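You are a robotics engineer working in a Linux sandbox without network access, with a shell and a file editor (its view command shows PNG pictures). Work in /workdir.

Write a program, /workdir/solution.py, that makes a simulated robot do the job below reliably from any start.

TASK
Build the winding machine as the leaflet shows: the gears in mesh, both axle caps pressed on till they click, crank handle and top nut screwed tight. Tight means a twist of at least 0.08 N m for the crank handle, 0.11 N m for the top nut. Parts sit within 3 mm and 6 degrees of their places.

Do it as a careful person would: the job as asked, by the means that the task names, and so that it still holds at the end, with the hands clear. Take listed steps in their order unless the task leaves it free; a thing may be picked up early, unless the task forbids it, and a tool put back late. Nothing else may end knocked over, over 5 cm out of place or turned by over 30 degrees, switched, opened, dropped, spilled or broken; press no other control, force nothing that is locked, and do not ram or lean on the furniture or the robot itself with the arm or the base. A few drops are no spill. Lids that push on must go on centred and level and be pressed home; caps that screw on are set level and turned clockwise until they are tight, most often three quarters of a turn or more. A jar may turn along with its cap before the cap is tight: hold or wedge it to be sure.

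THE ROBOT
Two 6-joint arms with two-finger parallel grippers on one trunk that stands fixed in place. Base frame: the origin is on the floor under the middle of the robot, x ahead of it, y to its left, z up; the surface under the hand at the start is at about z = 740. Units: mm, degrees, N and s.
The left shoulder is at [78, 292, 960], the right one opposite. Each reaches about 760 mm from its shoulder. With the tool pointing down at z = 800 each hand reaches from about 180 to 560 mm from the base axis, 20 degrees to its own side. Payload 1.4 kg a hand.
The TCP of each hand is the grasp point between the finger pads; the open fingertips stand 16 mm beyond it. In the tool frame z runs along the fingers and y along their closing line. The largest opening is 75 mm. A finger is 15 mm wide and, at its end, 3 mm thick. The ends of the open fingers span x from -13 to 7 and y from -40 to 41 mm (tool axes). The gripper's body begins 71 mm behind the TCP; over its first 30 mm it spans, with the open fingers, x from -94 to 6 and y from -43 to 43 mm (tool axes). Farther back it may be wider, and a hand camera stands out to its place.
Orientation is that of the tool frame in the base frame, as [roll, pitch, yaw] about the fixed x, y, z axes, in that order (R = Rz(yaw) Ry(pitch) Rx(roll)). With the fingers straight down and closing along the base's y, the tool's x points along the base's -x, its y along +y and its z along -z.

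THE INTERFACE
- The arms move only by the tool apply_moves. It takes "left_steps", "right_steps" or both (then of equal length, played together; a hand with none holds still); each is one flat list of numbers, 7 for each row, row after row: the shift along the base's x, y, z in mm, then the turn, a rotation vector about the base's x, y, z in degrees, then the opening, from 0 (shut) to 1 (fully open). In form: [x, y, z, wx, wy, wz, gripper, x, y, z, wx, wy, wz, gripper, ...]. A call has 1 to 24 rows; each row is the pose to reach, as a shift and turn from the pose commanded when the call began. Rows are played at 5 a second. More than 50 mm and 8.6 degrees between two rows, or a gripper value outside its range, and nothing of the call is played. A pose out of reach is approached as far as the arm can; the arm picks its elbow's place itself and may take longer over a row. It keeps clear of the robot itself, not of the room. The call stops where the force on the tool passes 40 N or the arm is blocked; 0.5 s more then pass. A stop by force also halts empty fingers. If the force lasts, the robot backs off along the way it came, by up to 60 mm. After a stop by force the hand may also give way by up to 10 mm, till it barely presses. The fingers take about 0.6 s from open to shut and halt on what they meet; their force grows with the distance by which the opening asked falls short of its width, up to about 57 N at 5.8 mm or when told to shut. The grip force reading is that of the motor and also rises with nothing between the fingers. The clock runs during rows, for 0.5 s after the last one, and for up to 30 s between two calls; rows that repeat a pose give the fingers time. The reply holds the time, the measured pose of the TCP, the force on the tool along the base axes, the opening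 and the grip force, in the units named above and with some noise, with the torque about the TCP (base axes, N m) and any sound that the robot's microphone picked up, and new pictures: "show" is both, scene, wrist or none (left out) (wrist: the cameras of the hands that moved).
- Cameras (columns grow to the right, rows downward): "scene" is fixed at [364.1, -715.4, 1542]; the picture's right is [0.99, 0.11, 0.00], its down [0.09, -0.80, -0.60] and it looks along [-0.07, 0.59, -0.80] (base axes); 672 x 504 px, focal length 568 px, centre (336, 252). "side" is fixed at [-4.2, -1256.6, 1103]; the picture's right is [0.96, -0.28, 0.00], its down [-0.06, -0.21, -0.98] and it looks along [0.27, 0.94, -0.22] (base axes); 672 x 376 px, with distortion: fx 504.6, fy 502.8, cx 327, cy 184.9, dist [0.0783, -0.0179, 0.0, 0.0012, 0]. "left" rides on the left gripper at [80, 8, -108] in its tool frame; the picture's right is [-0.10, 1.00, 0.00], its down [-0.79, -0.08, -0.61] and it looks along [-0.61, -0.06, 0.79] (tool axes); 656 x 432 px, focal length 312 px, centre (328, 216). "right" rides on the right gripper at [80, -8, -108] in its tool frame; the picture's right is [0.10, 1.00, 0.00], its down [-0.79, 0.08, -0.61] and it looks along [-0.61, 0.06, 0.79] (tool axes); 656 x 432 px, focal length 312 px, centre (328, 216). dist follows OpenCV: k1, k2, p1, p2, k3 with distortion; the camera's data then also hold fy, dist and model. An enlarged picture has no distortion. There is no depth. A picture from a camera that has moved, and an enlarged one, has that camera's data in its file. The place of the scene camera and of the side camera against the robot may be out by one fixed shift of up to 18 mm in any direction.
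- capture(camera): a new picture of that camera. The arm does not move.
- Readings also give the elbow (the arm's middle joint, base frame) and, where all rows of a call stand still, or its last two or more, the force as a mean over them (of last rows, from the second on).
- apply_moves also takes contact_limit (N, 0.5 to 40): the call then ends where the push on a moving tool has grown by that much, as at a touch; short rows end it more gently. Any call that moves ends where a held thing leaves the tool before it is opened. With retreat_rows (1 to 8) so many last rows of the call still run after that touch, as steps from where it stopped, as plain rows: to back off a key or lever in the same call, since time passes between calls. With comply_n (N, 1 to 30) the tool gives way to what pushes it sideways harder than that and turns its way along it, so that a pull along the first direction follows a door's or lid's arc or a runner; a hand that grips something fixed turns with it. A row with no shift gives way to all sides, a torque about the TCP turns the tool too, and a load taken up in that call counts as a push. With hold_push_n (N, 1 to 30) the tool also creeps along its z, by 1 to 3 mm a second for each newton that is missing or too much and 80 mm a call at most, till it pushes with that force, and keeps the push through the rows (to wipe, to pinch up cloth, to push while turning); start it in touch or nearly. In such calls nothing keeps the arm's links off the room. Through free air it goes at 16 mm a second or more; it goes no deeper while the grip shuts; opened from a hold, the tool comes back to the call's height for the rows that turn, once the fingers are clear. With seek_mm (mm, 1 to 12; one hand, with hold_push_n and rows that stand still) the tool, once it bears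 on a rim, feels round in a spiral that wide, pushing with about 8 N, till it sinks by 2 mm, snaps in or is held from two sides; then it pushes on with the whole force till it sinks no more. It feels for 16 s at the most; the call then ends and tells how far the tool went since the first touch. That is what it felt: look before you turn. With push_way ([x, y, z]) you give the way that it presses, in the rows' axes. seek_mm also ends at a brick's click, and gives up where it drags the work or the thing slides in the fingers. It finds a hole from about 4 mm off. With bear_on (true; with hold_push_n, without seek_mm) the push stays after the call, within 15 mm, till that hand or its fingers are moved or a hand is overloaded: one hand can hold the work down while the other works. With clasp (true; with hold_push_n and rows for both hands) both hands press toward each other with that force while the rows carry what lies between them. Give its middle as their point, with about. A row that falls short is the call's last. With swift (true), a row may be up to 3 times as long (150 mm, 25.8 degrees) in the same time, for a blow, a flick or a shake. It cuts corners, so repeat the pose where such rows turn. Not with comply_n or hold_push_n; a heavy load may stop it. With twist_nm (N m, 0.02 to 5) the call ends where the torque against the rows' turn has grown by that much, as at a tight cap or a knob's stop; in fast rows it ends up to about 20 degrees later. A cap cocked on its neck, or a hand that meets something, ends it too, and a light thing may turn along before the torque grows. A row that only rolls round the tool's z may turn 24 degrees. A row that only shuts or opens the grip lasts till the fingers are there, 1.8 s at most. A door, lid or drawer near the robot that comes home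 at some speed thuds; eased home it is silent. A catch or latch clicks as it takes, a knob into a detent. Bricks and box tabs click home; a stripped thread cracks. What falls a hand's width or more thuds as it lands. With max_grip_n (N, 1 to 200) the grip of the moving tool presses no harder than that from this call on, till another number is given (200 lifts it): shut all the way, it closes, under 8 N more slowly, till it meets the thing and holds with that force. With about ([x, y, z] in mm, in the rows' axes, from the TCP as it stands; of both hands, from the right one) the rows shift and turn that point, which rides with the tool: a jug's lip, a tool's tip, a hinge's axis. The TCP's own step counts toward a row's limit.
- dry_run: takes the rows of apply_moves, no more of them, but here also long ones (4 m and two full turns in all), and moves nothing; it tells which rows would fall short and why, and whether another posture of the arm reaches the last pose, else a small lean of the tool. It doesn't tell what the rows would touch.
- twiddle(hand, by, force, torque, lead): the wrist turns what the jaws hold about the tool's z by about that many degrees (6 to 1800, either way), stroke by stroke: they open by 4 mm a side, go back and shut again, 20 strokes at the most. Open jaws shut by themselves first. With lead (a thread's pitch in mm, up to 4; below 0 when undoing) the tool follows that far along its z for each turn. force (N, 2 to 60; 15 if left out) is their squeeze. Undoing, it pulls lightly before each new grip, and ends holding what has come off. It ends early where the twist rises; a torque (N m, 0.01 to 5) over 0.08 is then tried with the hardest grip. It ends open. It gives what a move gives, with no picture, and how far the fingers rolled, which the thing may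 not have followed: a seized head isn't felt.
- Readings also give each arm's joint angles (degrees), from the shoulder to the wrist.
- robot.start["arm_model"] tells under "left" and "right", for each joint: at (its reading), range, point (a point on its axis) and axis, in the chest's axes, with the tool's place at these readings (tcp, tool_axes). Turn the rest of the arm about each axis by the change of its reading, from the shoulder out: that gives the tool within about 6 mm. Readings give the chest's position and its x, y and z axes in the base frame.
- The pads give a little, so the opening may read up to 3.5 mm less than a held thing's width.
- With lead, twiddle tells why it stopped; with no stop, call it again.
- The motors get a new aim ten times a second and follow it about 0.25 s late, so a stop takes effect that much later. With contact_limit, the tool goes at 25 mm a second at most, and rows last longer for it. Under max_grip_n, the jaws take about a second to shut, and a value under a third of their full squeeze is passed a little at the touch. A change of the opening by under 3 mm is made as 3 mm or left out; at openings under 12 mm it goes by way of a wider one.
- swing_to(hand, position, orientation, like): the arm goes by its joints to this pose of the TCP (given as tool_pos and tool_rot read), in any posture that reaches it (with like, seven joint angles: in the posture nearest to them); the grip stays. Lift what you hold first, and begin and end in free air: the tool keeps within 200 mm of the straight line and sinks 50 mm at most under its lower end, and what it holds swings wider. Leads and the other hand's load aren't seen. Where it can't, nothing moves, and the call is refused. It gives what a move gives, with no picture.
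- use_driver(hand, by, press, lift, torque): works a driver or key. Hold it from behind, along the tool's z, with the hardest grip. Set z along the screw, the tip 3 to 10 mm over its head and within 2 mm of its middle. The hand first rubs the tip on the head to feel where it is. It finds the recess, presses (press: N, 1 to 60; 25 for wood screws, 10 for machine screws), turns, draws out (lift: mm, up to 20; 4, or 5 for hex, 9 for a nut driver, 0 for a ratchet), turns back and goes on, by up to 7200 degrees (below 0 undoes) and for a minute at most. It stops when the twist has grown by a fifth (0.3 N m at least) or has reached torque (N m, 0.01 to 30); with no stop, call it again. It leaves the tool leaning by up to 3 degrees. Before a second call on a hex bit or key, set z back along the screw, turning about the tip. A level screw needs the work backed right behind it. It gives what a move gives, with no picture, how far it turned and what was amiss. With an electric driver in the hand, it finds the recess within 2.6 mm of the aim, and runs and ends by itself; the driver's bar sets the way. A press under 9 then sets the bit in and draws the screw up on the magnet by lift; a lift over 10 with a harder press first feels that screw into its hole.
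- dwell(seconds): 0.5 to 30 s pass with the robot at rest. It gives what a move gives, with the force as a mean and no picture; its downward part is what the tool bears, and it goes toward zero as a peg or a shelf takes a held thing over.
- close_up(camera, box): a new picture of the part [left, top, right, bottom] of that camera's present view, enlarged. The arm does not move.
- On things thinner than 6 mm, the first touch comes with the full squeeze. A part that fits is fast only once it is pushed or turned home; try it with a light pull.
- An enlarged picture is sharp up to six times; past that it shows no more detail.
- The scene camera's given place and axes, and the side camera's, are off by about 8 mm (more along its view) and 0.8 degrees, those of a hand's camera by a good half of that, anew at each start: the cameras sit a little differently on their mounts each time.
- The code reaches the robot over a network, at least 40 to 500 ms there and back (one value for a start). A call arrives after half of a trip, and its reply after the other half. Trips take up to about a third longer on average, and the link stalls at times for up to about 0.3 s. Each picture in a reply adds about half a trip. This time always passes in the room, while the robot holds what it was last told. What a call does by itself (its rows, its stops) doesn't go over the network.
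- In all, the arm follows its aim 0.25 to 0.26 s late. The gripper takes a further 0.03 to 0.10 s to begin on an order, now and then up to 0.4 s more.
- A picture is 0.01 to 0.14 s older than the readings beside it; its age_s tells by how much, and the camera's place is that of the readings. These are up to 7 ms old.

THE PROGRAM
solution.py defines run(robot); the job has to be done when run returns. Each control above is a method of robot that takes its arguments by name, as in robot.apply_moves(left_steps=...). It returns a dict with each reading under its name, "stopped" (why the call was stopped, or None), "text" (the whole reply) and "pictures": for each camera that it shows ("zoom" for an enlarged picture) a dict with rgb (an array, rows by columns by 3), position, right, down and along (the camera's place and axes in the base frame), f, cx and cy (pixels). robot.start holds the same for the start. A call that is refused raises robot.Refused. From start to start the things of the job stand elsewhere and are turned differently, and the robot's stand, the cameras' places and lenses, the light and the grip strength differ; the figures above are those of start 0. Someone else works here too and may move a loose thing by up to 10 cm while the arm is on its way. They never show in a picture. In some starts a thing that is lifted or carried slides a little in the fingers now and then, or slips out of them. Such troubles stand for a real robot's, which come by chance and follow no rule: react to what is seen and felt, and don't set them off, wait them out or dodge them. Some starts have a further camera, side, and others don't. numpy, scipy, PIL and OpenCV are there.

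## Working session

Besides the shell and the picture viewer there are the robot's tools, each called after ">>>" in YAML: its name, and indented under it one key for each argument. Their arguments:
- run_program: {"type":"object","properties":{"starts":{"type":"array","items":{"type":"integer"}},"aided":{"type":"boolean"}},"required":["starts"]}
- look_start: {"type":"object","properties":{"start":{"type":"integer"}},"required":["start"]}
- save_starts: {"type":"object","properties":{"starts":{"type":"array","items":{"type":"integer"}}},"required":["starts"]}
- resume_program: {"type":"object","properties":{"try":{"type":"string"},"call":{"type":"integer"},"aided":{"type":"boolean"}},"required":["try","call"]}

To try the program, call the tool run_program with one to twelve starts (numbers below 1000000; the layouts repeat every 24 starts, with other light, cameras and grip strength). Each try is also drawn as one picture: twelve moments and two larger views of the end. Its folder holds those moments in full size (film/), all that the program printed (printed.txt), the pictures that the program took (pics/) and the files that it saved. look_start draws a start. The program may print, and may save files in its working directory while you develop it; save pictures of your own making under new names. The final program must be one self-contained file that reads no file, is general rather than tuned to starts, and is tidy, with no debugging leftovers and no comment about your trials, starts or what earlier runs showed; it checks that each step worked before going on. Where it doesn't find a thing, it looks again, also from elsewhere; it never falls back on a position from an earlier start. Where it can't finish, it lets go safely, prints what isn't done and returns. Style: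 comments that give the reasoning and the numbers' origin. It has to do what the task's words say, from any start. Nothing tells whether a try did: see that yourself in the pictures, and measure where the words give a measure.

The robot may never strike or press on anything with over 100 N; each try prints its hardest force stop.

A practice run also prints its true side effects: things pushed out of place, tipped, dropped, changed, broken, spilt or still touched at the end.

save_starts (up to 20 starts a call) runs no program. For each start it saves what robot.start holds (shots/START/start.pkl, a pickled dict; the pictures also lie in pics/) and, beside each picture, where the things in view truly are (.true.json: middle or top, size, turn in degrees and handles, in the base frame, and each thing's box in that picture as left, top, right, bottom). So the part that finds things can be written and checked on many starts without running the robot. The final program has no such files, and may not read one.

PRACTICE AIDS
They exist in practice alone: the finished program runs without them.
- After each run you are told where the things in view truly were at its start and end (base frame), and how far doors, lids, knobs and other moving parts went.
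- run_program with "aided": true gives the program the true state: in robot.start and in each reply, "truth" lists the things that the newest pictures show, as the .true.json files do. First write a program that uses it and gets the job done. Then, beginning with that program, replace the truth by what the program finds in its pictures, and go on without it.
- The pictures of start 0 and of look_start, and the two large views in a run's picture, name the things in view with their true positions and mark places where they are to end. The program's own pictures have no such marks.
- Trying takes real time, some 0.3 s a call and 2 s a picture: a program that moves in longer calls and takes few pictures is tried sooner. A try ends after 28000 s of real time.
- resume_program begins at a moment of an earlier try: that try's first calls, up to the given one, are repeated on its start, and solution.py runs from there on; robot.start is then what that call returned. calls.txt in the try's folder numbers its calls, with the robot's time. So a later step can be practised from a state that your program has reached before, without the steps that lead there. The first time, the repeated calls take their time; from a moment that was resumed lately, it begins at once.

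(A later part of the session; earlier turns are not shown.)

```bash
cd /workdir; ls; wc -l src/*.py dev/*.py; cat solution.py; cat src/a_math.py src/b_shape.py
```

```text
cal13.pkl
dev
kin0.py
l.sh
m.py
pics
runs
shots
solution.py
src
start0
summ.py
t.py
v
   171 src/a_math.py
   285 src/b_shape.py
   100 src/c_world.py
   279 src/d_arm.py
    65 src/e_parts.py
   179 src/f_plan.py
    76 src/g_sight.py
   222 src/h_hands.py
   266 src/i_find.py
   202 src/j_carry.py
   293 src/k_job.py
    90 src/l_run.py
    81 dev/aid.py
    52 dev/ba.py
    57 dev/ba2.py
    29 dev/batch.py
    24 dev/col.py
    27 dev/f1.py
    44 dev/feas.py
    22 dev/geo.py
    52 dev/kin.py
     5 dev/mos.py
    58 dev/mv.py
    27 dev/parts0.py
    11 dev/plot.py
   127 dev/rig.py
     9 dev/tr.py
   178 dev/vis.py
  3031 total
import sys;sys.path.insert(0,'/workdir/dev')
from rig import *
@guarded
def run(robot):
    w=Job(Bot(robot))
    try: w.survey()
    finally: mark(w);compare(w)
import collections
import functools

import cv2
import numpy as np
from scipy.spatial.transform import Rotation

UP = np.array([0.0, 0.0, 1.0])
TABLE = 740.0


class Trouble(Exception):
    """A step did not go as planned; the text says what was seen or felt."""


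# ---------------------------------------------------------------- poses (4 x 4, mm and degrees)

def rot(v):
    return Rotation.from_rotvec(np.asarray(v, float), degrees=True).as_matrix()


def rvec(R):
    return Rotation.from_matrix(R).as_rotvec(degrees=True)


def unit(v):
    return np.asarray(v, float) / (np.linalg.norm(v) + 1e-12)


def pose(p=(0, 0, 0), R=np.eye(3)):
    T = np.eye(4)
    T[:3, :3], T[:3, 3] = R, p
    return T


def inv(T):
    return pose(-T[:3, :3].T @ T[:3, 3], T[:3, :3].T)


def apply(T, P):
    return np.asarray(P, float) @ T[:3, :3].T + T[:3, 3]


def spin(deg):
    return pose(R=rot([0, 0, deg]))


def raised(T, mm):
    return pose([0, 0, mm]) @ T


def heading(v):
    return float(np.degrees(np.arctan2(v[1], v[0])))


def wrap(deg, period=360.0):
    return (deg + period / 2) % period - period / 2


def angle(a, b):
    return float(np.degrees(np.arccos(np.clip(unit(a) @ unit(b), -1, 1))))


def tip_onto(a, b):
    """The shortest turn that lays direction a onto b."""
    axis = np.cross(a, b)
    return rot(unit(axis if axis.any() else np.cross(a, [1, 0.3, 0])) * angle(a, b))


def nudge(T, x, pivot):
    """T shifted by x[:3] and turned by x[3:] about the pivot."""
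    R = rot(x[3:])
    return pose(pivot - R @ pivot + x[:3], R) @ T


def gap6(T, T0, point=(0, 0, 0)):
    """The nudge that takes T0 to T, told at a point of their own frame."""
    return np.r_[apply(T, point) - apply(T0, point), rvec(T[:3, :3] @ T0[:3, :3].T)]


def between(A, B, t):
    return nudge(A, gap6(B, A) * t, A[:3, 3])


def spread(mm, deg):
    return np.diag(np.r_[np.broadcast_to(mm, 3), np.broadcast_to(deg, 3)].astype(float) ** 2)


# ---------------------------------------------------------------- the arms' geometry

SIDE = {"left": 1.0, "right": -1.0}
# Joint ranges from arm_model; the elbow is kept 25 degrees short of straight, where it loses control.
LOW = np.array([-148.0, -88, 25, -88, 2, -118])
HIGH = np.array([173.0, 118, 175, 88, 178, 118])
UPPER_ARM, FOREARM, FOREARM_BEND = 264.0, np.hypot(245, 60), np.arctan2(60, 245)


def tool(p, yaw=0.0, lean=0.0):
    """Fingers down, closing level. Yaw 0 has the camera on the robot's side; a positive lean
    points the fingers away from the camera."""
    return pose(p, rot([0, 0, yaw]) @ rot([0, -lean, 0]) @ np.diag([-1.0, 1, -1]))


def links(hand, q):
    """The tool's pose, and a point on each joint's axis and its direction. The numbers are those
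    of arm_model with all joints turned back to zero."""
    s = SIDE[hand]
    points = np.array([[60, 0, 960], [80, 0, 960], [80, 0, 1224], [20, 0, 1469], [20, 0, 1543],
                       [20, 0, 1543]]) + [0, 300 * s, 0]
    axes = np.array([[0, 0, -s], [0, 1, 0], [0, 1, 0], [0, 1, 0], [-s, 0, 0], [0, 1, 0]])
    M = np.eye(4)
    for i, R in enumerate(rot(axes * np.asarray(q)[:, None])):
        step = pose(points[i] - R @ points[i], R)
        points[i], axes[i] = apply(M, points[i]), M[:3, :3] @ axes[i]
        M = M @ step
    return M @ pose([64, 133.7 * s, 1543], np.array([[1, 0, 0], [0, 0, -s], [0, s, 0]])), points, axes


def fk(hand, q):
    return links(hand, q)[0]


def jacobian(hand, q, point):
    """Shift of a point that rides on the tool (mm) and turn (degrees) per degree of each joint."""
    _, points, axes = links(hand, q)
    return np.vstack([np.radians(np.cross(axes, point - points)).T, axes.T])


def ik(hand, T):
    """Joint angles with the elbow up, for one pose or a stack. Out of reach, the elbow reads straight."""
    s = SIDE[hand]
    x, z = T[..., :3, 0], T[..., :3, 2]
    wrist = T[..., :3, 3] - 44 * x - 166.3 * z - [60, 300 * s, 960]
    swing = np.arctan2(wrist[..., 1], wrist[..., 0])
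    out = np.stack([np.cos(swing), np.sin(swing), 0 * swing], -1)
    pitch = (np.arctan2((z * out).sum(-1), z[..., 2]) + np.pi / 4) % (2 * np.pi) - np.pi / 4
    r = (wrist * out).sum(-1) - 20 - 74 * np.sin(pitch)
    h = wrist[..., 2] - 74 * np.cos(pitch)
    bend = np.arccos(np.clip((r * r + h * h - UPPER_ARM ** 2 - FOREARM ** 2) / (2 * UPPER_ARM * FOREARM), -1, 1))
    shoulder = np.arctan2(r, h) - np.arctan2(FOREARM * np.sin(bend), UPPER_ARM + FOREARM * np.cos(bend))
    elbow = bend + FOREARM_BEND
    flap = np.arccos(np.clip(-s * (z * np.cross(UP, out)).sum(-1), -1, 1))
    x0 = np.cos(pitch)[..., None] * out - np.sin(pitch)[..., None] * UP
    roll = -s * np.arctan2((np.cross(x0, x) * z).sum(-1), (x0 * x).sum(-1))
    return np.degrees(np.stack([-s * swing, shoulder, elbow, pitch - shoulder - elbow, flap, roll], -1))


def leeway(q):
    """Degrees left to the nearest joint's end; below zero the pose is out of reach."""
    return np.minimum(q - LOW, HIGH - q).min(-1)


def hand_distance(P, gap):
    """Distance of points (tool frame) from the fingers, the rail, the motor and the camera on its
    stalk. The outline comes from the task's figures and from pictures of one hand by the other."""
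    x, y, z = P[..., 0], np.abs(P[..., 1]), P[..., 2]
    back = np.interp(z, [-50, -39, -21, 1.6, 15], [-95, -66, -42, -16, -5])
    thick = np.interp(z, [-50, -40, -13, 15], [22, 17.5, 7.3, 3])

    def box(*d):
        d = np.stack(d)
        return np.linalg.norm(np.maximum(d, 0), axis=0) + np.minimum(d.max(0), 0)

    return np.minimum.reduce([
        box(np.maximum(x - 7, 0.65 * (back - x)), np.maximum(gap / 2 - y, y - gap / 2 - thick),
            np.maximum(z - 15.5, -72 - z)),
        box(np.abs(x + 44) - 51, y - 50, np.abs(z + 72) - 13),
        box(np.hypot(x + 44, y) - 29, np.abs(z + 140) - 60),
        box(np.abs(x + 82) - 13, y - 16, np.abs(z + 95) - 12),
        box(np.abs(x - 30) - 50, y - 12, np.abs(z + 118) - 5),
        np.sqrt((x - 87) ** 2 + np.maximum(y - 8, 0) ** 2 + (z + 117) ** 2) - 17])
from a_math import *

# ---------------------------------------------------------------- solids and their visible edges


class Lathe:
    """A round solid, or a hole, from its (radius, height) profile; smooth lists rings without a crease."""

    def __init__(self, profile, at=(0, 0), hole=False, smooth=()):
        self.r, self.z = np.array(profile, float).T
        self.z = self.z + 1e-6 * np.arange(len(self.z))
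        self.at, self.hole, self.smooth = np.array([*at, 0.0]), hole, smooth

    def inside(self, P, m):
        r, z = np.hypot(P[..., 0] - self.at[0], P[..., 1] - self.at[1]), P[..., 2]
        pick = np.minimum if m > 0 else np.maximum
        wall = pick(np.interp(z - m, self.z, self.r), np.interp(z + m, self.z, self.r))
        return (r < wall - m) & (z > self.z[0] + m) & (z < self.z[-1] - m)

    def edges(self, eye, step):
        for i, (r, z) in enumerate(zip(self.r, self.z)):
            if i not in self.smooth:
                a = np.linspace(0, 2 * np.pi, int(np.clip(2 * np.pi * r / step, 16, 120)), endpoint=False)
                yield np.c_[r * np.cos(a), r * np.sin(a), z + 0 * a] + self.at, np.c_[-np.sin(a), np.cos(a), 0 * a]
        e = eye - self.at
        for r, z, dr, h in zip(self.r, self.z, np.diff(self.r), np.diff(self.z)):
            if h < max(1.4, 0.8 * step) or self.hole:
                continue
            # The outline of a cone is where the eye lies in its tangent plane.
            c = (r + dr / h * (e[2] - z)) / (np.hypot(e[0], e[1]) + 1e-6)
            if abs(c) < 0.97:
                n = int(np.clip(h / step, 1, 40))
                for a in np.arctan2(e[1], e[0]) + np.arccos(c) * np.array([1, -1]):
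                    out = np.array([np.cos(a), np.sin(a), 0])
                    line = out * dr + UP * h
                    yield (self.at + out * r + UP * z + (np.arange(n)[:, None] + 0.5) / n * line,
                           np.tile(unit(line), (n, 1)))


class Prism:
    """An upright solid, or a hole, whose outline is star-shaped about its middle."""

    def __init__(self, outline, z0, z1, at=(0, 0), hole=False, rims=(0, 1), posts=True):
        self.outline, self.z, self.at = np.array(outline, float), (z0, z1), np.array([*at, 0.0])
        self.hole, self.rims, self.posts = hole, rims, posts
        t = np.linspace(0, 1, 200, endpoint=False)[None, :, None]
        p = (self.outline[:, None] * (1 - t) + np.roll(self.outline, -1, 0)[:, None] * t).reshape(-1, 2)
        self.wall = np.interp(np.linspace(-np.pi, np.pi, 5761), np.arctan2(p[:, 1], p[:, 0]), np.hypot(*p.T),
                              period=2 * np.pi)

    def inside(self, P, m):
        x, y, z = P[..., 0] - self.at[0], P[..., 1] - self.at[1], P[..., 2]
        wall = self.wall[np.rint((np.arctan2(y, x) / np.pi + 1) * 2880).astype(int)]
        return (np.hypot(x, y) < wall - 2 * m) & (z > self.z[0] + m) & (z < self.z[1] - m)

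    def edges(self, eye, step):
        d = np.roll(self.outline, -1, 0) - self.outline
        length = np.hypot(*d.T)
        n = np.clip(np.round(length / step), 1, 60).astype(int)
        i = np.repeat(np.arange(len(n)), n)
        t = (np.arange(len(i)) - np.repeat(np.cumsum(n) - n, n) + 0.5) / n[i]
        for rim in self.rims:
            yield (np.c_[self.outline[i] + t[:, None] * d[i], self.z[rim] + 0 * t] + self.at,
                   np.c_[d[i] / length[i, None], 0 * t])
        if self.posts:
            k = int(np.clip((self.z[1] - self.z[0]) / step, 1, 30))
            z = self.z[0] + (np.arange(k) + 0.5) / k * (self.z[1] - self.z[0])
            P = np.c_[np.repeat(self.outline, k, 0), np.tile(z, len(d))] + self.at
            yield P, np.tile(UP, (len(P), 1))


class Bar:
    """An upright box whose edges are rounded: only its outline shows sharply."""
    hole = False

    def __init__(self, a, b, z0, z1, rounding):
        self.mid, self.rounding = UP * (z0 + z1) / 2, rounding
        self.half = np.array([a, b, z1 - z0]) / 2 - rounding

    def inside(self, P, m):
        return np.linalg.norm(np.maximum(np.abs(P - self.mid) - self.half, 0), axis=-1) < self.rounding - m

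    def edges(self, eye, step):
        axes = np.eye(3)
        for along, i, j in ((0, 1, 2), (1, 2, 0), (2, 0, 1)):
            n = int(np.clip(2 * self.half[along] / step, 1, 60))
            for a, b in ((1, 1), (1, -1), (-1, 1), (-1, -1)):
                corner = self.mid + (a * axes[i] + b * axes[j]) * self.half
                out = unit(np.cross(axes[along], eye - corner))
                if out[i] * a * out[j] * b > -0.05:
                    out = out * np.sign(out[i] * a + out[j] * b)
                    t = (2 * np.arange(n)[:, None] + 1) / n - 1
                    yield corner + out * self.rounding + t * axes[along] * self.half, np.tile(axes[along], (n, 1))


class Eyelet:
    """A wire ring that stands in the y-z plane."""
    hole = False

    def __init__(self, height, radius, wire):
        self.mid, self.radius, self.wire = UP * height, radius, wire

    def inside(self, P, m):
        return np.hypot(np.hypot(P[..., 1], P[..., 2] - self.mid[2]) - self.radius, P[..., 0]) < self.wire - m

    def edges(self, eye, step):
        a = np.linspace(0, 2 * np.pi, int(np.clip(2 * np.pi * self.radius / step, 12, 60)), endpoint=False)
        P = self.mid + self.radius * np.c_[0 * a, np.cos(a), np.sin(a)]
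        along = np.c_[0 * a, -np.sin(a), np.cos(a)]
        side = np.cross(along, eye - P)
        side *= self.wire / (np.linalg.norm(side, axis=1)[:, None] + 1e-9)
        yield P + side, along
        yield P - side, along


def sight_lines(P, eye, lo, hi, steps):
    """Which lines from the points to the eye cross a box, and points along them inside it."""
    d = eye - P
    with np.errstate(divide="ignore", invalid="ignore"):
        a, b = (lo - P) / d, (hi - P) / d
    t0 = np.maximum(np.nanmax(np.minimum(a, b), 1), 0)
    t1 = np.minimum(np.nanmin(np.maximum(a, b), 1), 1)
    k = t1 > t0
    return k, P[k, None] + (t0[k, None] + (t1 - t0)[k, None] * steps)[..., None] * d[k, None]


class Shape:
    """Solids and holes about one axis. It looks the same after a turn by period (0: after any turn)."""

    def __init__(self, *solids, period=0):
        self.solids, self.period = solids, period
        self.corners = np.vstack([p for s in solids for eye in np.eye(3)[:2] * 1e3 for p, _ in s.edges(eye, 6)])
        self.lo, self.hi = self.corners.min(0), self.corners.max(0)
        self.mid = np.array([0, 0, (self.lo[2] + self.hi[2]) / 2])
        self.radius = np.linalg.norm(self.corners - self.mid, axis=1).max()
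        self._skin = None

    def inside(self, P, m=0.12):
        out = np.all((P > self.lo - 1) & (P < self.hi + 1), -1)
        Q = P[out]
        hit = np.zeros(len(Q), bool)
        for s in self.solids:
            hit = hit & ~s.inside(Q, -m) if s.hole else hit | s.inside(Q, m)
        out[out] = hit
        return out

    def skin(self):
        """Points a few millimetres apart all over it, for telling how near the hand comes."""
        if self._skin is None:
            step = float(np.clip(self.radius / 10, 3, 7))
            grid = np.stack(np.meshgrid(*[np.linspace(a, b, int((b - a) / step) + 2) for a, b in
                                          zip(self.lo, self.hi)]), -1).reshape(-1, 3)
            grid = grid[self.inside(grid, -0.3)]
            bare = ~(self.inside(grid + UP * step) & self.inside(grid - UP * step))
            sides = [p for s in self.solids for eye in ([1e3, 0, 0], [0, 1e3, 0])
                     for p, _ in s.edges(np.array(eye), step)]
            P = np.vstack([grid[bare]] + sides)
            self._skin = P[np.unique(np.rint(P / step * 1.5), axis=0, return_index=True)[1]]
        return self._skin

    def hides(self, P, eye):
        k, Q = sight_lines(P, eye, self.lo, self.hi, np.linspace(0.05, 1, 28) ** 1.8)
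        k[k] = self.inside(Q).any(1)
        return k

    def edges(self, eye, step):
        P, V = map(np.vstack, zip(*[e for s in self.solids for e in s.edges(eye, step)]))
        seen = ~self.hides(P, eye)
        return P[seen], V[seen]


class Fingers:
    """The fingers as their own camera sees them: a chain of edges in the tool frame, for a shut hand."""
    chain = np.array([(7.18, 17.53, -40), (6.27, 7.28, -13.31), (5.78, 2.73, 14.13), (5.78, 0, 14.13),
                      (1.27, 0, 14.17), (-4.94, 0, 14.04), (-16.07, 0, 1.6), (-46.15, 0, -45)])
    mid, radius, period = np.zeros(3), 60.0, 360

    def __init__(self):
        self.gap = 75.0

    def hides(self, P, eye):
        k, Q = sight_lines(P, eye, np.array([-100, -65, -85]), np.array([10, 65, 18]), np.linspace(0.01, 1, 40) ** 1.5)
        k[k] = (hand_distance(Q, self.gap) < 0.8).any(1)
        return k

    def edges(self, eye, step):
        P, V = [], []
        for side in (1, -1):
            chain = (self.chain + [0, self.gap / 2, 0]) * [1, side, 1]
            for a, b in zip(chain, chain[1:]):
                t = np.linspace(0.12, 0.88, max(2, int(np.linalg.norm(b - a) / step)))[:, None]
                P.append(a + (b - a) * t)
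                V.append(unit(b - a) + 0 * t)
        return np.vstack(P), np.vstack(V)


def rect(a, b):
    return [(a / 2, -b / 2), (a / 2, b / 2), (-a / 2, b / 2), (-a / 2, -b / 2)]


# ---------------------------------------------------------------- fitting a shape to a picture's edges

class Picture:
    def __init__(self, data):
        self.rgb, self.f = data["rgb"], data["f"]
        self.centre = np.array([data["cx"], data["cy"]]) - 0.5
        self.size = np.array(self.rgb.shape[1::-1])
        self.blurred = {}

    def pixels(self, P):
        return self.centre + self.f * P[..., :2] / np.maximum(P[..., 2:], 1)

    def shows(self, P):
        u = self.pixels(P)
        return (P[:, 2] > 30) & np.all((u > 3) & (u < self.size - 4), 1)

    def smooth(self, sigma):
        """Brightness and two colour differences; wood on green differs more in colour than in brightness."""
        if sigma not in self.blurred:
            mix = np.array([[0.33, 0.34, 0.33], [1.5, -1.5, 0], [0.5, 0.5, -1]], np.float32)
            self.blurred[sigma] = cv2.transform(cv2.GaussianBlur(self.rgb.astype(np.float32), (0, 0), sigma), mix)
        return self.blurred[sigma]

    def edges_near(self, u, normal, reach):
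        """The three strongest edges across each model edge: offsets in pixels, and contrasts."""
        sigma = 0.7 if reach < 7 else 1.2 if reach < 16 else 2.2
        n = np.ceil(1.5 * reach / sigma) + 1
        d = np.arange(-n, n + 1) * sigma / 1.5
        along, v = np.c_[normal[:, 1], -normal[:, 0]] * sigma * 2, 0
        for k in (-1, 0, 1):
            g = ((u + k * along)[:, None] + d[None, :, None] * normal[:, None]).astype(np.float32)
            v = v + cv2.remap(self.smooth(sigma), g[..., 0], g[..., 1], cv2.INTER_CUBIC,
                              borderMode=cv2.BORDER_REPLICATE) / 3
        slope = np.linalg.norm(v[:, 2:] - v[:, :-2], axis=2) / (v[..., :1].mean(1) + 15)
        a, b, c = slope[:, :-2], slope[:, 1:-1], slope[:, 2:]
        peak = np.where((b > a) & (b >= c), b, 0)
        offset = d[2:-2] + sigma / 1.5 * np.clip(0.5 * (a - c) / np.minimum(a - 2 * b + c, -1e-6), -0.5, 0.5)
        best = np.argsort(-peak, 1)[:, :3]
        return np.take_along_axis(offset, best, 1), np.take_along_axis(peak, best, 1)


def visible_edges(shape, T, pic, others=(), spacing=7):
    """Edge points and their directions in the camera's frame; others are (shape, pose) that may hide them."""
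    depth = max(60, apply(T, shape.mid)[2])
    P, V = shape.edges(inv(T)[:3, 3], max(0.7, spacing * depth / pic.f))
    P, V = apply(T, P), V @ T[:3, :3].T
    k = pic.shows(P)
    for other, where in others:
        back = inv(where)
        k[k] = ~other.hides(apply(back, P[k]), back[:3, 3])
    return P[k], V[k]


def edge_slopes(pic, P, V, pivot):
    """The edges' normals in the picture, and their pixels along these per mm and degree of a nudge."""
    t = V[:, :2] - P[:, :2] * V[:, 2:] / P[:, 2:]
    normal = np.c_[-t[:, 1], t[:, 0]] / (np.linalg.norm(t, axis=1)[:, None] + 1e-9)
    g = pic.f / P[:, 2:] * np.c_[normal, -(normal * P[:, :2]).sum(1) / P[:, 2]]
    return normal, np.c_[g, np.radians(np.cross(P - pivot, g))]


def fit(shape, T, pic, expected, cov, others=(), reaches=(6, 3, 1.5, 0.8)):
    """Refines T, a pose in the camera's frame, searching ever less far (mm) for the edges.
    Gives the pose, the share of the edges that were found, its covariance and the edge points' count."""
    info = np.linalg.inv(cov)
    for mm in reaches:
        pivot = apply(T, shape.mid)
        P, V = visible_edges(shape, T, pic, others)
        if len(P) < 12:
            return T, 0.0, cov, len(P)
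        normal, J = edge_slopes(pic, P, V, pivot)
        reach = float(np.clip(mm * pic.f / np.median(P[:, 2]), 2.5, 45))
        offset, contrast = pic.edges_near(pic.pixels(P), normal, reach)
        # A contrast of 0.035 is about twice the pictures' grain.
        trust = contrast ** 2 / (contrast ** 2 + 0.035 ** 2) * (1 + contrast / (contrast[:, :1] + 1e-9)) / 2
        x, x0 = np.zeros(6), gap6(T, expected, shape.mid)
        for narrowing in (0.7, 0.5, 0.4, 0.3, 0.25, 0.2, 0.2):
            s = max(narrowing * reach, 0.6)
            w = trust * np.exp(-0.5 * ((offset - (J @ x)[:, None]) / s) ** 2)
            w = w / (w.sum(1)[:, None] + 0.15) / (2 * s) ** 2
            H = J.T @ (J * w.sum(1)[:, None]) + info
            x = np.linalg.solve(H, J.T @ (w * offset).sum(1) - info @ x0)
        T = nudge(T, x, pivot)
    miss = (offset - (J @ x)[:, None]) / max(0.9, 0.25 * reach)
    return T, float((trust * np.exp(-0.5 * miss ** 2)).max(1).mean()), np.linalg.inv(H), len(P)
```

```bash
cd /workdir; cat src/c_world.py src/d_arm.py src/e_parts.py
```

```text
from b_shape import *

# ---------------------------------------------------------------- what is known about arms and things


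class Belief:
    """One Kalman filter over both arms' errors and the poses of all things. The arms' readings are some
    degrees off, so each sighting of a thing that stands still also calibrates the arm that saw it."""

    def __init__(self):
        self.P = np.zeros((0, 0))
        self.members = []

    def enrol(self, member, sigma):
        n, k = len(self.P), len(sigma)
        self.P = np.pad(self.P, (0, k))
        self.P[n:, n:] = np.diag(np.square(sigma))
        self.members.append(member)
        return slice(n, n + k)

    def transform(self, at, rows, noise):
        """Makes the errors at this place a linear mix of all present errors, plus new noise."""
        self.P[at] = rows @ self.P
        self.P[:, at] = self.P @ rows.T
        self.P[at, at] += noise

    def learn(self, J, prior, shift, posterior):
        """Takes in that the quantity J x, known to within prior, was found shifted and known better."""
        gain = self.P @ J.T @ np.linalg.inv(prior)
        self.P -= gain @ (prior - posterior) @ gain.T
        self.P = (self.P + self.P.T) / 2
        step = gain @ shift
        for m in self.members:
            m.correct(step[m.at])


def carried(turn, lever):
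    """How a nudge in axes turned by turn, about a pivot at -lever from a point, moves that point."""
    J = np.kron(np.eye(2), turn)
    J[:3, 3:] = np.radians(np.cross(turn.T, lever)).T
    return J


class Thing:
    """A rigid thing that rests on the table (no parent), on another thing, or in a hand."""

    def __init__(self, belief, name, shape):
        self.belief, self.name, self.shape = belief, name, shape
        self.parent, self.local, self.known = None, pose(), False
        self.at = belief.enrol(self, np.zeros(6))

    @property
    def pose(self):
        return self.local if self.parent is None else self.parent.pose @ self.local

    @property
    def mid(self):
        return apply(self.pose, self.shape.mid)

    def correct(self, step):
        self.local = nudge(self.local, step, apply(self.local, self.shape.mid))

    def slopes(self, point):
        """How all errors in the filter shift a point that rides on this thing, and turn it."""
        if self.parent is None:
            J, frame = np.zeros((6, len(self.belief.P))), np.eye(3)
        else:
            J, frame = self.parent.slopes(point), self.parent.pose[:3, :3]
        J[:, self.at] += carried(frame, point - self.mid)
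        return J

    def put(self, local, cov, parent=None):
        """Starts afresh from this pose in the parent's frame."""
        self.parent, self.local, self.known = parent, local, True
        self.belief.transform(self.at, np.zeros((6, len(self.belief.P))), cov)

    def hand_to(self, parent, cov):
        """From now on it moves with another parent; cov is how far it may shift in the change."""
        T, J = self.pose, self.slopes(self.mid)
        if parent is not None:
            J = np.kron(np.eye(2), parent.pose[:3, :3].T) @ (J - parent.slopes(self.mid))
            T = inv(parent.pose) @ T
        self.parent, self.local = parent, T
        self.belief.transform(self.at, J, cov)

    def loosen(self, cov):
        self.belief.P[self.at, self.at] += cov

    def seen_from(self, camera):
        """Its pose in the camera's frame, that pose's slopes and its covariance. The added floor is what
        edges can't tell: 0.3 % of the distance along the line of sight, a little across it."""
        mid, T = self.mid, inv(camera.pose) @ self.pose
        J = np.kron(np.eye(2), camera.pose[:3, :3].T) @ (self.slopes(mid) - camera.slopes(mid))
        sight = apply(T, self.shape.mid)
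        floor = spread(0.08, 0.08 + 3 / self.shape.radius)
        floor[:3, :3] += np.outer(sight, sight) * DEPTH_DOUBT ** 2
        return T, J, J @ self.belief.P @ J.T + floor


DEPTH_DOUBT = 0.003
from c_world import *

# ---------------------------------------------------------------- moving one arm

# A joint trails its command by its friction: degrees without load, and more per N m that it bears.
FRICTION = np.array([0.36, 0.55, 0.7, 0.85, 0.85, 0.8])
FRICTION_PER_LOAD = np.array([0, 0.14, 0.1, 0, 0, 0])
# Behind its motor a joint bends (degrees per N m) and has play (degrees to each side).
BENDING = np.array([0, 0.09, 0.16, 0.7, 0.8, 0])
PLAY = np.array([0.16, 0.08, 0.08, 0.08, 0.08, 0.08])
WANDER = np.array([0.06, 0.07, 0.07, 0.09, 0.09, 0.09])  # what this model leaves unexplained, degrees
STIFFNESS = np.radians([80, 80, 80, 10, 10, 10])  # N m per degree between command and joint
PAD = np.array([0, 0, 9.0])  # the point between the pads that takes a part, 6.5 mm from the fingertips


class Stopped(Trouble):
    """The robot ended a move by itself."""


def gravity_torques(hand, q):
    """N m on each joint from upper arm, forearm, wrist and hand, taken as 0.5, 0.7, 0.35 and 0.9 kg."""
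    T, points, axes = links(hand, q)
    centres = np.array([(points[1] + points[2]) / 2, (points[2] + points[3]) / 2, points[4], apply(T, [-44, 0, -105])])
    kg = np.array([0.5, 0.7, 0.35, 0.9])
    return np.array([-0.00981 * kg[n:] @ np.cross(centres[n:] - p, UP) @ a
                     for n, p, a in zip((0, 0, 1, 2, 3, 3), points, axes)])


def camera_pose(data):
    u, _, v = np.linalg.svd(np.array([data["right"], data["down"], data["along"]]).T)
    return pose(data["position"], u @ v)


class Arm:
    def __init__(self, robot, hand, belief):
        self.robot, self.hand, self.belief = robot, hand, belief
        # Errors: six joint offsets, bendings, plays and wanders, and the shoulder's place.
        self.errors = np.r_[np.zeros(6), BENDING, PLAY, np.zeros(9)]
        self.at = belief.enrol(self, np.r_[0.7, 1.2, 1.2, 2.5, 2, 2, 0.4 * BENDING, 0.4 * PLAY, WANDER, 0, 0, 0])
        self.way, self.q, self.sounds, self.pushing, self.watching = np.zeros(6), None, [], 0.0, None
        # Over the table the TCP is read right to some millimetres, which ties the shoulder to the joints' errors.
        usual = tool([380, 250 * SIDE[hand], 850])
        undo = -jacobian(hand, ik(hand, usual), usual[:3, 3])[:3] @ self.error_terms(ik(hand, usual))
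        self.errors[24:] = undo @ self.errors[:24]
        belief.transform(slice(self.at.stop - 3, self.at.stop), undo @ np.eye(len(belief.P))[self.at][:24],
                         np.eye(3) * 5 ** 2)
        self.fingers = Thing(belief, "fingers", Fingers())
        self.fingers.put(pose(), spread(0, 0), self)
        self.note(robot.start)
        self.aim, self.opening, self.synced, self.held = fk(hand, self.q), 1.0, False, None
        self.mount = inv(self.reading(robot.start)) @ camera_pose(robot.start["pictures"][hand])
        self.camera = Thing(belief, "camera", Fingers())
        self.camera.put(self.mount, spread(4, 0.5), self)
        # Per joint: lag = [1, load, direction, direction * |load|] . weights, learnt from each move's end.
        self.lag = np.c_[np.zeros((6, 2)), FRICTION, FRICTION_PER_LOAD]
        self.lag_cov = np.tile(np.diag([0.1, 0.05, 0.15, 0.04]) ** 2, (6, 1, 1))
        self.kick = np.full((6, 2), 1.5)

    # -- where it is

    def reading(self, reply):
        R = Rotation.from_euler("xyz", reply[self.hand + "_tool_rot"], degrees=True).as_matrix()
        return pose(reply[self.hand + "_tool_pos"], R)

    def note(self, reply):
        """Takes the joint angles from a reply, sharpened by the tool's position, which has finer digits."""
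        q, T = np.delete(reply[self.hand + "_joint angles"], 2), self.reading(reply)
        J = jacobian(self.hand, q, T[:3, 3]) / np.array([0.1] * 3 + [0.05] * 3)[:, None]
        miss = gap6(T, fk(self.hand, q)) / np.array([0.1] * 3 + [0.05] * 3)
        self.arrive(q + np.linalg.solve(J.T @ J + np.eye(6) / 0.05 ** 2, J.T @ miss))
        self.fingers.shape.gap = self.gap = reply[self.hand + "_finger_gap"]
        self.reply = reply

    def arrive(self, q):
        """The wander of the joints is forgotten over some 25 degrees of travel."""
        moved = np.zeros(6) if self.q is None else q - self.q
        self.q, self.way = q, np.clip(self.way + moved / PLAY * (np.abs(moved) > 0.05), -1, 1)
        keep = np.exp(-np.linalg.norm(moved) / 25)
        at = slice(self.at.start + 18, self.at.start + 24)
        self.errors[18:24] *= keep
        self.belief.transform(at, keep * np.eye(len(self.belief.P))[at], np.diag((1 - keep ** 2) * WANDER ** 2))
        self.correct(0)

    def error_terms(self, q):
        return np.hstack([np.eye(6), np.diag(gravity_torques(self.hand, q)), np.diag(-self.way), np.eye(6)])

    def true_pose(self, q):
        return pose(self.errors[24:]) @ fk(self.hand, q + self.error_terms(q) @ self.errors[:24])

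    def joints_for(self, T):
        q = true = ik(self.hand, pose(-self.errors[24:]) @ T)
        for _ in range(2):
            q = true - self.error_terms(q) @ self.errors[:24]
        return q

    def solve(self, Ts):
        """The same for a stack of poses, with the arm taken to sag as it does now."""
        return ik(self.hand, pose(-self.errors[24:]) @ Ts) - self.error_terms(self.q) @ self.errors[:24]

    def correct(self, step):
        self.errors = self.errors + step
        self.pose = self.true_pose(self.q)

    def slopes(self, point):
        J, terms = np.zeros((6, len(self.belief.P))), self.error_terms(self.q)
        J[:, self.at] = np.c_[jacobian(self.hand, self.q + terms @ self.errors[:24], point) @ terms, np.eye(6, 3)]
        return J

    # -- commands

    def send(self, commands, opening=None, **options):
        """Plays joint commands, a row each; steps too long for a row are split."""
        self.opening = self.opening if opening is None else float(np.clip(opening, 0, 1))
        poses = [self.aim]
        for q in commands:
            T, last = fk(self.hand, np.clip(q, LOW - [0, 0, 5, 0, 0, 0], HIGH)), poses[-1]
            step = gap6(T, last)
            n = int(max(np.linalg.norm(step[:3]) / 48, np.linalg.norm(step[3:]) / 8.3)) + 1
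            poses += [between(last, T, (i + 1) / n) for i in range(n)]
        for i in range(1, len(poses), 24):
            rows = [float(x) for T in poses[i:i + 24] for x in (*gap6(T, self.aim), self.opening)]
            reply = self.robot.apply_moves(**{self.hand + "_steps": rows}, **options)
            self.aim = poses[i:i + 24][-1]
            self.heed(reply)

    def heed(self, reply):
        self.note(reply)
        self.sounds += [line for line in reply["text"].splitlines() if "heard" in line]
        if reply["stopped"]:
            # A stop makes the measured pose the commanded one.
            self.aim, self.pushing = fk(self.hand, self.q), 0.0
            raise Stopped(f"the {self.hand} arm was {reply['stopped']}")

    def sync(self):
        """Rows count from the commanded pose, which only swing_to sets outright. Needs free air."""
        T = fk(self.hand, np.clip(self.q, LOW + 1, HIGH - 1))
        self.note(self.robot.swing_to(
            hand=self.hand, position=T[:3, 3].tolist(),
            orientation=Rotation.from_matrix(T[:3, :3]).as_euler("xyz", degrees=True).tolist()))
        self.aim, self.synced = T, True

    def lag_terms(self, q, direction):
        load = gravity_torques(self.hand, q)
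        return np.c_[np.ones(6), load, direction + 0 * load, direction * np.abs(load)]

    def command(self, q, direction=0.0):
        """The command that holds the joints at q: mid-way in their friction, or just pulling them along."""
        return q + (self.lag_terms(q, direction) * self.lag).sum(1)

    def follow(self, path, free=True, extra=0.0, relax=True, **options):
        """Takes the joints along the path, a row for each point, leading each by its friction."""
        direction, run, commands, last = np.zeros(6), np.zeros(6), [], self.q
        for q in path:
            direction = np.clip(direction + (q - last) / 0.15, -1, 1)
            run = np.where(run * (q - last) < 0, 0, run) + q - last
            commands.append(self.command(q, direction) + extra)
            last = q
        self.send(commands + commands[-1:] + [self.command(last) + extra] * relax, **options)
        short = np.linalg.norm(gap6(fk(self.hand, last), fk(self.hand, self.q)) * [1, 1, 1, 3, 3, 3])
        if short > (14 if free else 25):
            self.send([self.command(self.q)])
            raise Stopped(f"the {self.hand} arm fell {short:.0f} mm short")
        if free and self.synced:
            for j, terms in enumerate(self.lag_terms(last, direction)):
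                miss = last[j] - self.q[j]
                if abs(run[j]) > 0.8 and abs(miss) < 1.5:
                    C = self.lag_cov[j] + np.diag([0.02, 0.003, 0.02, 0.003]) ** 2
                    gain = C @ terms / (terms @ C @ terms + 0.16 ** 2)
                    self.lag[j] += gain * miss
                    self.lag_cov[j] = C - np.outer(gain, terms @ C)

    @staticmethod
    def eased(steps):
        """Shares of a way for about this many full steps, with a slow start and a slower end."""
        n = int(np.ceil(1.4 * steps)) + 2
        return np.sin(np.pi / 2 * np.arange(1, n + 1) / n) ** 2

    def travel(self, q, pace=45.0):
        """Straight in joint space; pace is in mm a row."""
        step = gap6(fk(self.hand, q), fk(self.hand, self.q))
        steps = max(np.linalg.norm(step[:3]), 5.5 * np.linalg.norm(step[3:])) / pace
        self.follow([self.q + t * (q - self.q) for t in self.eased(steps)])

    def line(self, T, pace=12.0, about=(0, 0, 0), **how):
        """Takes a point of the tool frame along a straight line."""
        A, B = self.pose @ pose(about), T @ pose(about)
        step = gap6(B, A)
        steps = max(np.linalg.norm(step[:3]), 3 * np.linalg.norm(step[3:])) / pace
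        poses = [between(A, B, t) @ inv(pose(about)) for t in self.eased(steps)]
        self.follow([self.joints_for(P) for P in poses], **how)

    def rise(self, mm, pace=8.0):
        """Straight up, or as far as the arm reaches."""
        heights = np.linspace(0, mm, int(mm / 5) + 2)
        reached = np.cumprod(leeway(self.solve(np.array([raised(self.pose, z) for z in heights[1:]]))) > -3)
        self.line(raised(self.pose, heights[reached.sum()]), pace, PAD, free=False)

    def dipped(self, T, mm, point=(0, 0, 0)):
        """T after the shoulder alone has lowered this point of the tool by mm."""
        q = self.joints_for(T)
        q[1] -= mm / jacobian(self.hand, q, apply(T, point))[2, 1]
        return self.true_pose(q)

    def dip(self, mm, point=(0, 0, 0), tolerance=1.0):
        """Lowers by the shoulder alone. The other joints stay stuck in their friction, so the aim holds."""
        shoulder, lever = np.eye(6)[1], jacobian(self.hand, self.q, apply(self.pose, point))[2, 1]
        goal, lead = self.q[1] - mm / lever, 0.0
        for _ in range(3):
            step = goal - self.q[1]
            if step * np.sign(mm) * -lever < tolerance:
                break
            self.follow([self.q + t * step * shoulder for t in self.eased(abs(step * lever) / 2.5)], False, lead * shoulder)
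            lead += 0.6 * (goal - self.q[1])

    def trim(self, T, point=(0, 0, 0), tolerance=0.3, rolling=False):
        """Brings a point of the tool onto the arc along which the shoulder will take it to its place in T.
        A stuck joint jumps 0.4 degrees once it breaks loose, so the light wrist joints are given kicks of
        one row instead: beyond about 1.5 times their friction they move 0.45 degrees per degree more."""
        joints = [3, 4, 5] if rolling else [3, 4]
        for _ in range(6):
            miss, J = gap6(T, self.pose, point), jacobian(self.hand, self.q, apply(self.pose, point))
            rows = [0, 1, 2, 5] if rolling else [0, 1, 2]
            A = J[np.ix_(rows, joints + [1])]
            want = np.linalg.solve(A.T @ A + 0.02 * np.eye(len(rows)), A.T @ miss[rows])[:-1]
            off = np.abs(want) * np.maximum(np.linalg.norm(J[:3, joints], axis=0), 0.7)
            if np.linalg.norm(off) < tolerance:
                break
            if np.abs(want).max() > 4:
                raise Trouble(f"the {self.hand} arm is far off its aim")
            if np.abs(want).max() > 0.8:
                self.follow([self.q + np.eye(6)[joints].T @ want * t for t in (0.5, 0.8, 1)])
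                continue
            active = [(j, w) for j, w, o in zip(joints, want, off) if o > 0.55 * tolerance]
            before, rest = self.q, self.command(self.q)
            friction, kick = self.command(self.q, 1.0) - rest, np.zeros(6)
            for j, w in active:
                kick[j] = np.sign(w) * (self.kick[j, int(w > 0)] * friction[j] + 0.85 * abs(w) / 0.45)
            self.send([rest, rest + kick, rest])
            for j, w in active:
                short = 0.85 * abs(w) - np.sign(w) * (self.q[j] - before[j])
                side = j, int(w > 0)
                self.kick[side] = np.clip(self.kick[side] + np.clip(0.6 * short / friction[j], -0.15, 0.15), 1.2, 1.8)

    def grip(self, gap, newtons=200.0):
        """A row that does nothing else lasts until the fingers have arrived."""
        self.opening = float(np.clip(gap / 75, 0, 1))
        self.heed(self.robot.apply_moves(**{self.hand + "_steps": [0.0] * 6 + [self.opening]}, max_grip_n=newtons))

    def strain(self, deg=0.25):
        """Contact bends the arm behind its motors by an amount that no reading shows."""
        at = slice(self.at.start + 18, self.at.start + 24)
        self.belief.P[at, at] += np.diag((deg * np.array([0.5, 0.5, 0.7, 1, 1, 1])) ** 2)

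    def push(self, q, point, newtons, rows=4):
        """Presses down at a point of the tool, which at the joint angles q just bears on the work. Each joint
        is led by what that force would bend it, so that the point neither slides nor tips."""
        torque = jacobian(self.hand, q, apply(fk(self.hand, q), point))[2] * -np.degrees(1) / 1000
        lead = torque * (1 / STIFFNESS + BENDING)
        hold = self.command(q, np.clip(torque / 0.05, -1, 1))
        self.send([hold + lead * n for n in np.linspace(self.pushing, newtons, rows + 1)[1:]]
                  + [hold + lead * newtons if newtons else self.command(q)])
        self.pushing = newtons

    def press(self, newtons, **seek):
        """Has the robot's own control press straight down, which leaves the commanded pose unknown."""
        self.synced = False
        self.heed(self.robot.apply_moves(**{self.hand + "_steps": ([0.0] * 6 + [self.opening]) * (4 if seek else 14)},
                                         hold_push_n=newtons, push_way=[0, 0, -1], **seek))
        self.aim = fk(self.hand, self.command(self.q))

    def turn(self, axis, G, start, end, **how):
        """Takes the grasp G round the z axis of a pose, some 8 degrees a row, with a soft start and end."""
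        shares = np.cumsum([0.4] + [1] * int(abs(end - start) / 8) + [0.4])
        self.follow([self.joints_for(axis @ spin(start + (end - start) * s / shares[-1]) @ G) for s in shares], **how)

    def picture(self, box=(0, 0, 656, 432)):
        data = self.robot.close_up(camera=self.hand, box=[float(x) for x in box])["pictures"]["zoom"]
        self.arrive((self.q + ik(self.hand, camera_pose(data) @ inv(self.mount))) / 2)
        return Picture(data)
from d_arm import *

# ---------------------------------------------------------------- the kit, measured in enlarged pictures


def teeth(count, root, pitch):
    """A module 3 gear's outline, a tooth on its x axis; root and pitch are half a tooth's width there."""
    r = 1.5 * count
    flank = [(np.sqrt((r - 3.75) ** 2 - root ** 2), root), (r - 1, pitch), (r + 1.2, 1.75), (r + 3, 0.75)]
    tooth = np.array([(x, -y) for x, y in flank] + flank[::-1])
    return np.vstack([tooth @ rot([0, 0, 360 * i / count])[:2, :2].T for i in range(count)])


def hub(radius, foot, top):
    return Lathe([(radius, foot), (radius, top - 1), (radius - 1, top)])


def bore(top):
    return Lathe([(4.2, 0), (4.2, top)], hole=True, smooth=[0])


DECK = 21.0
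TALL_X, IDLER_X, LARGE_X, SOCKET_X = -46.0, -3.5, 75.0, -120.0
CRANK = 38.0  # from the large gear's axis to its brass insert


def axle(x, shoulder, top):
    return Lathe(np.array([(11, 0), (11, 2), (4, 2), (4, shoulder), (3, shoulder), (3, top - 0.8), (2.2, top)])
                 + [0, DECK], at=(x, 0))


BASE = Shape(Prism(rect(290, 130), 0.8, DECK), Prism(rect(8.6, 14.6), 0, DECK, (SOCKET_X, 0), True, [1], False),
             axle(TALL_X, 120, 129.5), axle(IDLER_X, 24, 33.5), axle(LARGE_X, 24, 33.5), period=360)
RIGHT_BOARD = Shape(Prism(rect(220, 280), 0, 6, posts=False), Prism(rect(27, 27), 6, 18, (80, -30), rims=[1]), period=360)
LEFT_BOARD = Shape(Prism(rect(220, 280), 0, 6, posts=False), Prism(rect(30, 30), 6, 21, (-60, 60), rims=[1]), period=360)
SLABS = {BASE: DECK, RIGHT_BOARD: 6.0, LEFT_BOARD: 6.0}  # what parts may rest on, and how thick it is
LARGE = Shape(Prism(teeth(36, 2.8, 2.36), 0, 10, posts=False), hub(14, 10, 22), bore(22),
              Lathe([(5.5, 9), (5.5, 10.1)], at=(CRANK, 0), smooth=[0]), period=10)
IDLER = Shape(Prism(teeth(16, 2.14, 2.35), 0, 10, posts=False), hub(12, 10, 22), bore(22), period=22.5)
SPINDLE = Shape(Prism(teeth(12, 1.93, 2.32), 0, 10, posts=False), hub(13.5, 10, 40.3), Prism(rect(17.7, 17.7), 40.3, 67.7), bore(68), period=90)
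PLATE = Shape(Lathe([(45, 0.6), (45, 5.5), (19.35, 5.8), (19.35, 15.5)]),
              Prism(rect(18.7, 18.7), 0.6, 15.5, hole=True, posts=False), period=90)
CORE = Shape(Lathe([(18.4, 0.3), (19.7, 1.2), (15.45, 57.9), (13.85, 59.7)]), Lathe([(4.95, 50), (4.95, 59.7)], hole=True, smooth=[0]),
             Prism(rect(20.5, 20.5), 0.3, 1.5, hole=True, rims=[0], posts=False),
             Prism(rect(18.35, 18.35), 1.5, 14, hole=True, rims=[0], posts=False))
CAP = Shape(Lathe([(9, 1), (9, 11.5), (7.56, 13.6)], smooth=[1]), Lathe([(3.2, 1), (3.2, 9)], hole=True, smooth=[1]))
NUT = Shape(Lathe([(11, 0.2), (12.75, 2), (12.75, 13.5), (11.7, 16.3)], smooth=[2]), Lathe([(3.1, 0.2), (3.1, 12)], hole=True, smooth=[1]))
HANDLE = Shape(Lathe([(1.9, 0), (2.4, 0.6), (2.4, 8), (8.2, 8), (8.3, 14), (10.3, 30), (10.3, 51.2), (7.9, 57), (0.3, 60)],
                     smooth=[1, 4, 5, 6, 8]))
GUIDE = Shape(Bar(8, 14, 0, 17, 0.5), Bar(14, 17.9, 15, 89, 2), Eyelet(98.2, 8.75, 1.5), period=180)

KIT = {"base": BASE, "right board": RIGHT_BOARD, "left board": LEFT_BOARD, "spindle gear": SPINDLE, "idler gear": IDLER,
       "large gear": LARGE, "first cap": CAP, "second cap": CAP, "yarn plate": PLATE, "winding core": CORE,
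       "top nut": NUT, "crank handle": HANDLE, "yarn guide": GUIDE}

# Where the fingers may take a part: how low on its axis their tips go, its width there, and the tool's
# yaws that meet flats (none for a round place).
GRIPS = {LARGE: [(12.3, 28, ())], IDLER: [(12.3, 24, ())], SPINDLE: [(55, 17.7, (0, 90, 180, 270)), (18, 27, ())],
         PLATE: [(7.9, 38.7, ())], CORE: [(40, 33, ()), (24, 35, ())], CAP: [(2.6, 18, ())],
         NUT: [(3, 25.5, ())], HANDLE: [(36, 20.6, ()), (28, 20.6, ())],
         GUIDE: [(70, 14, (90, 270)), (50, 18, (0, 180))]}
# Where one hand holds a part that lies or stands on its head, leaving its top free for the other hand:
# the height of the pads on its axis, and its width there.
HOLDS = {IDLER: (2, 53), SPINDLE: (22, 27), CORE: (14, 37.5), CAP: (3.5, 18), NUT: (4, 25.5), HANDLE: (19, 17.8),
         GUIDE: (35, 17.9)}
```

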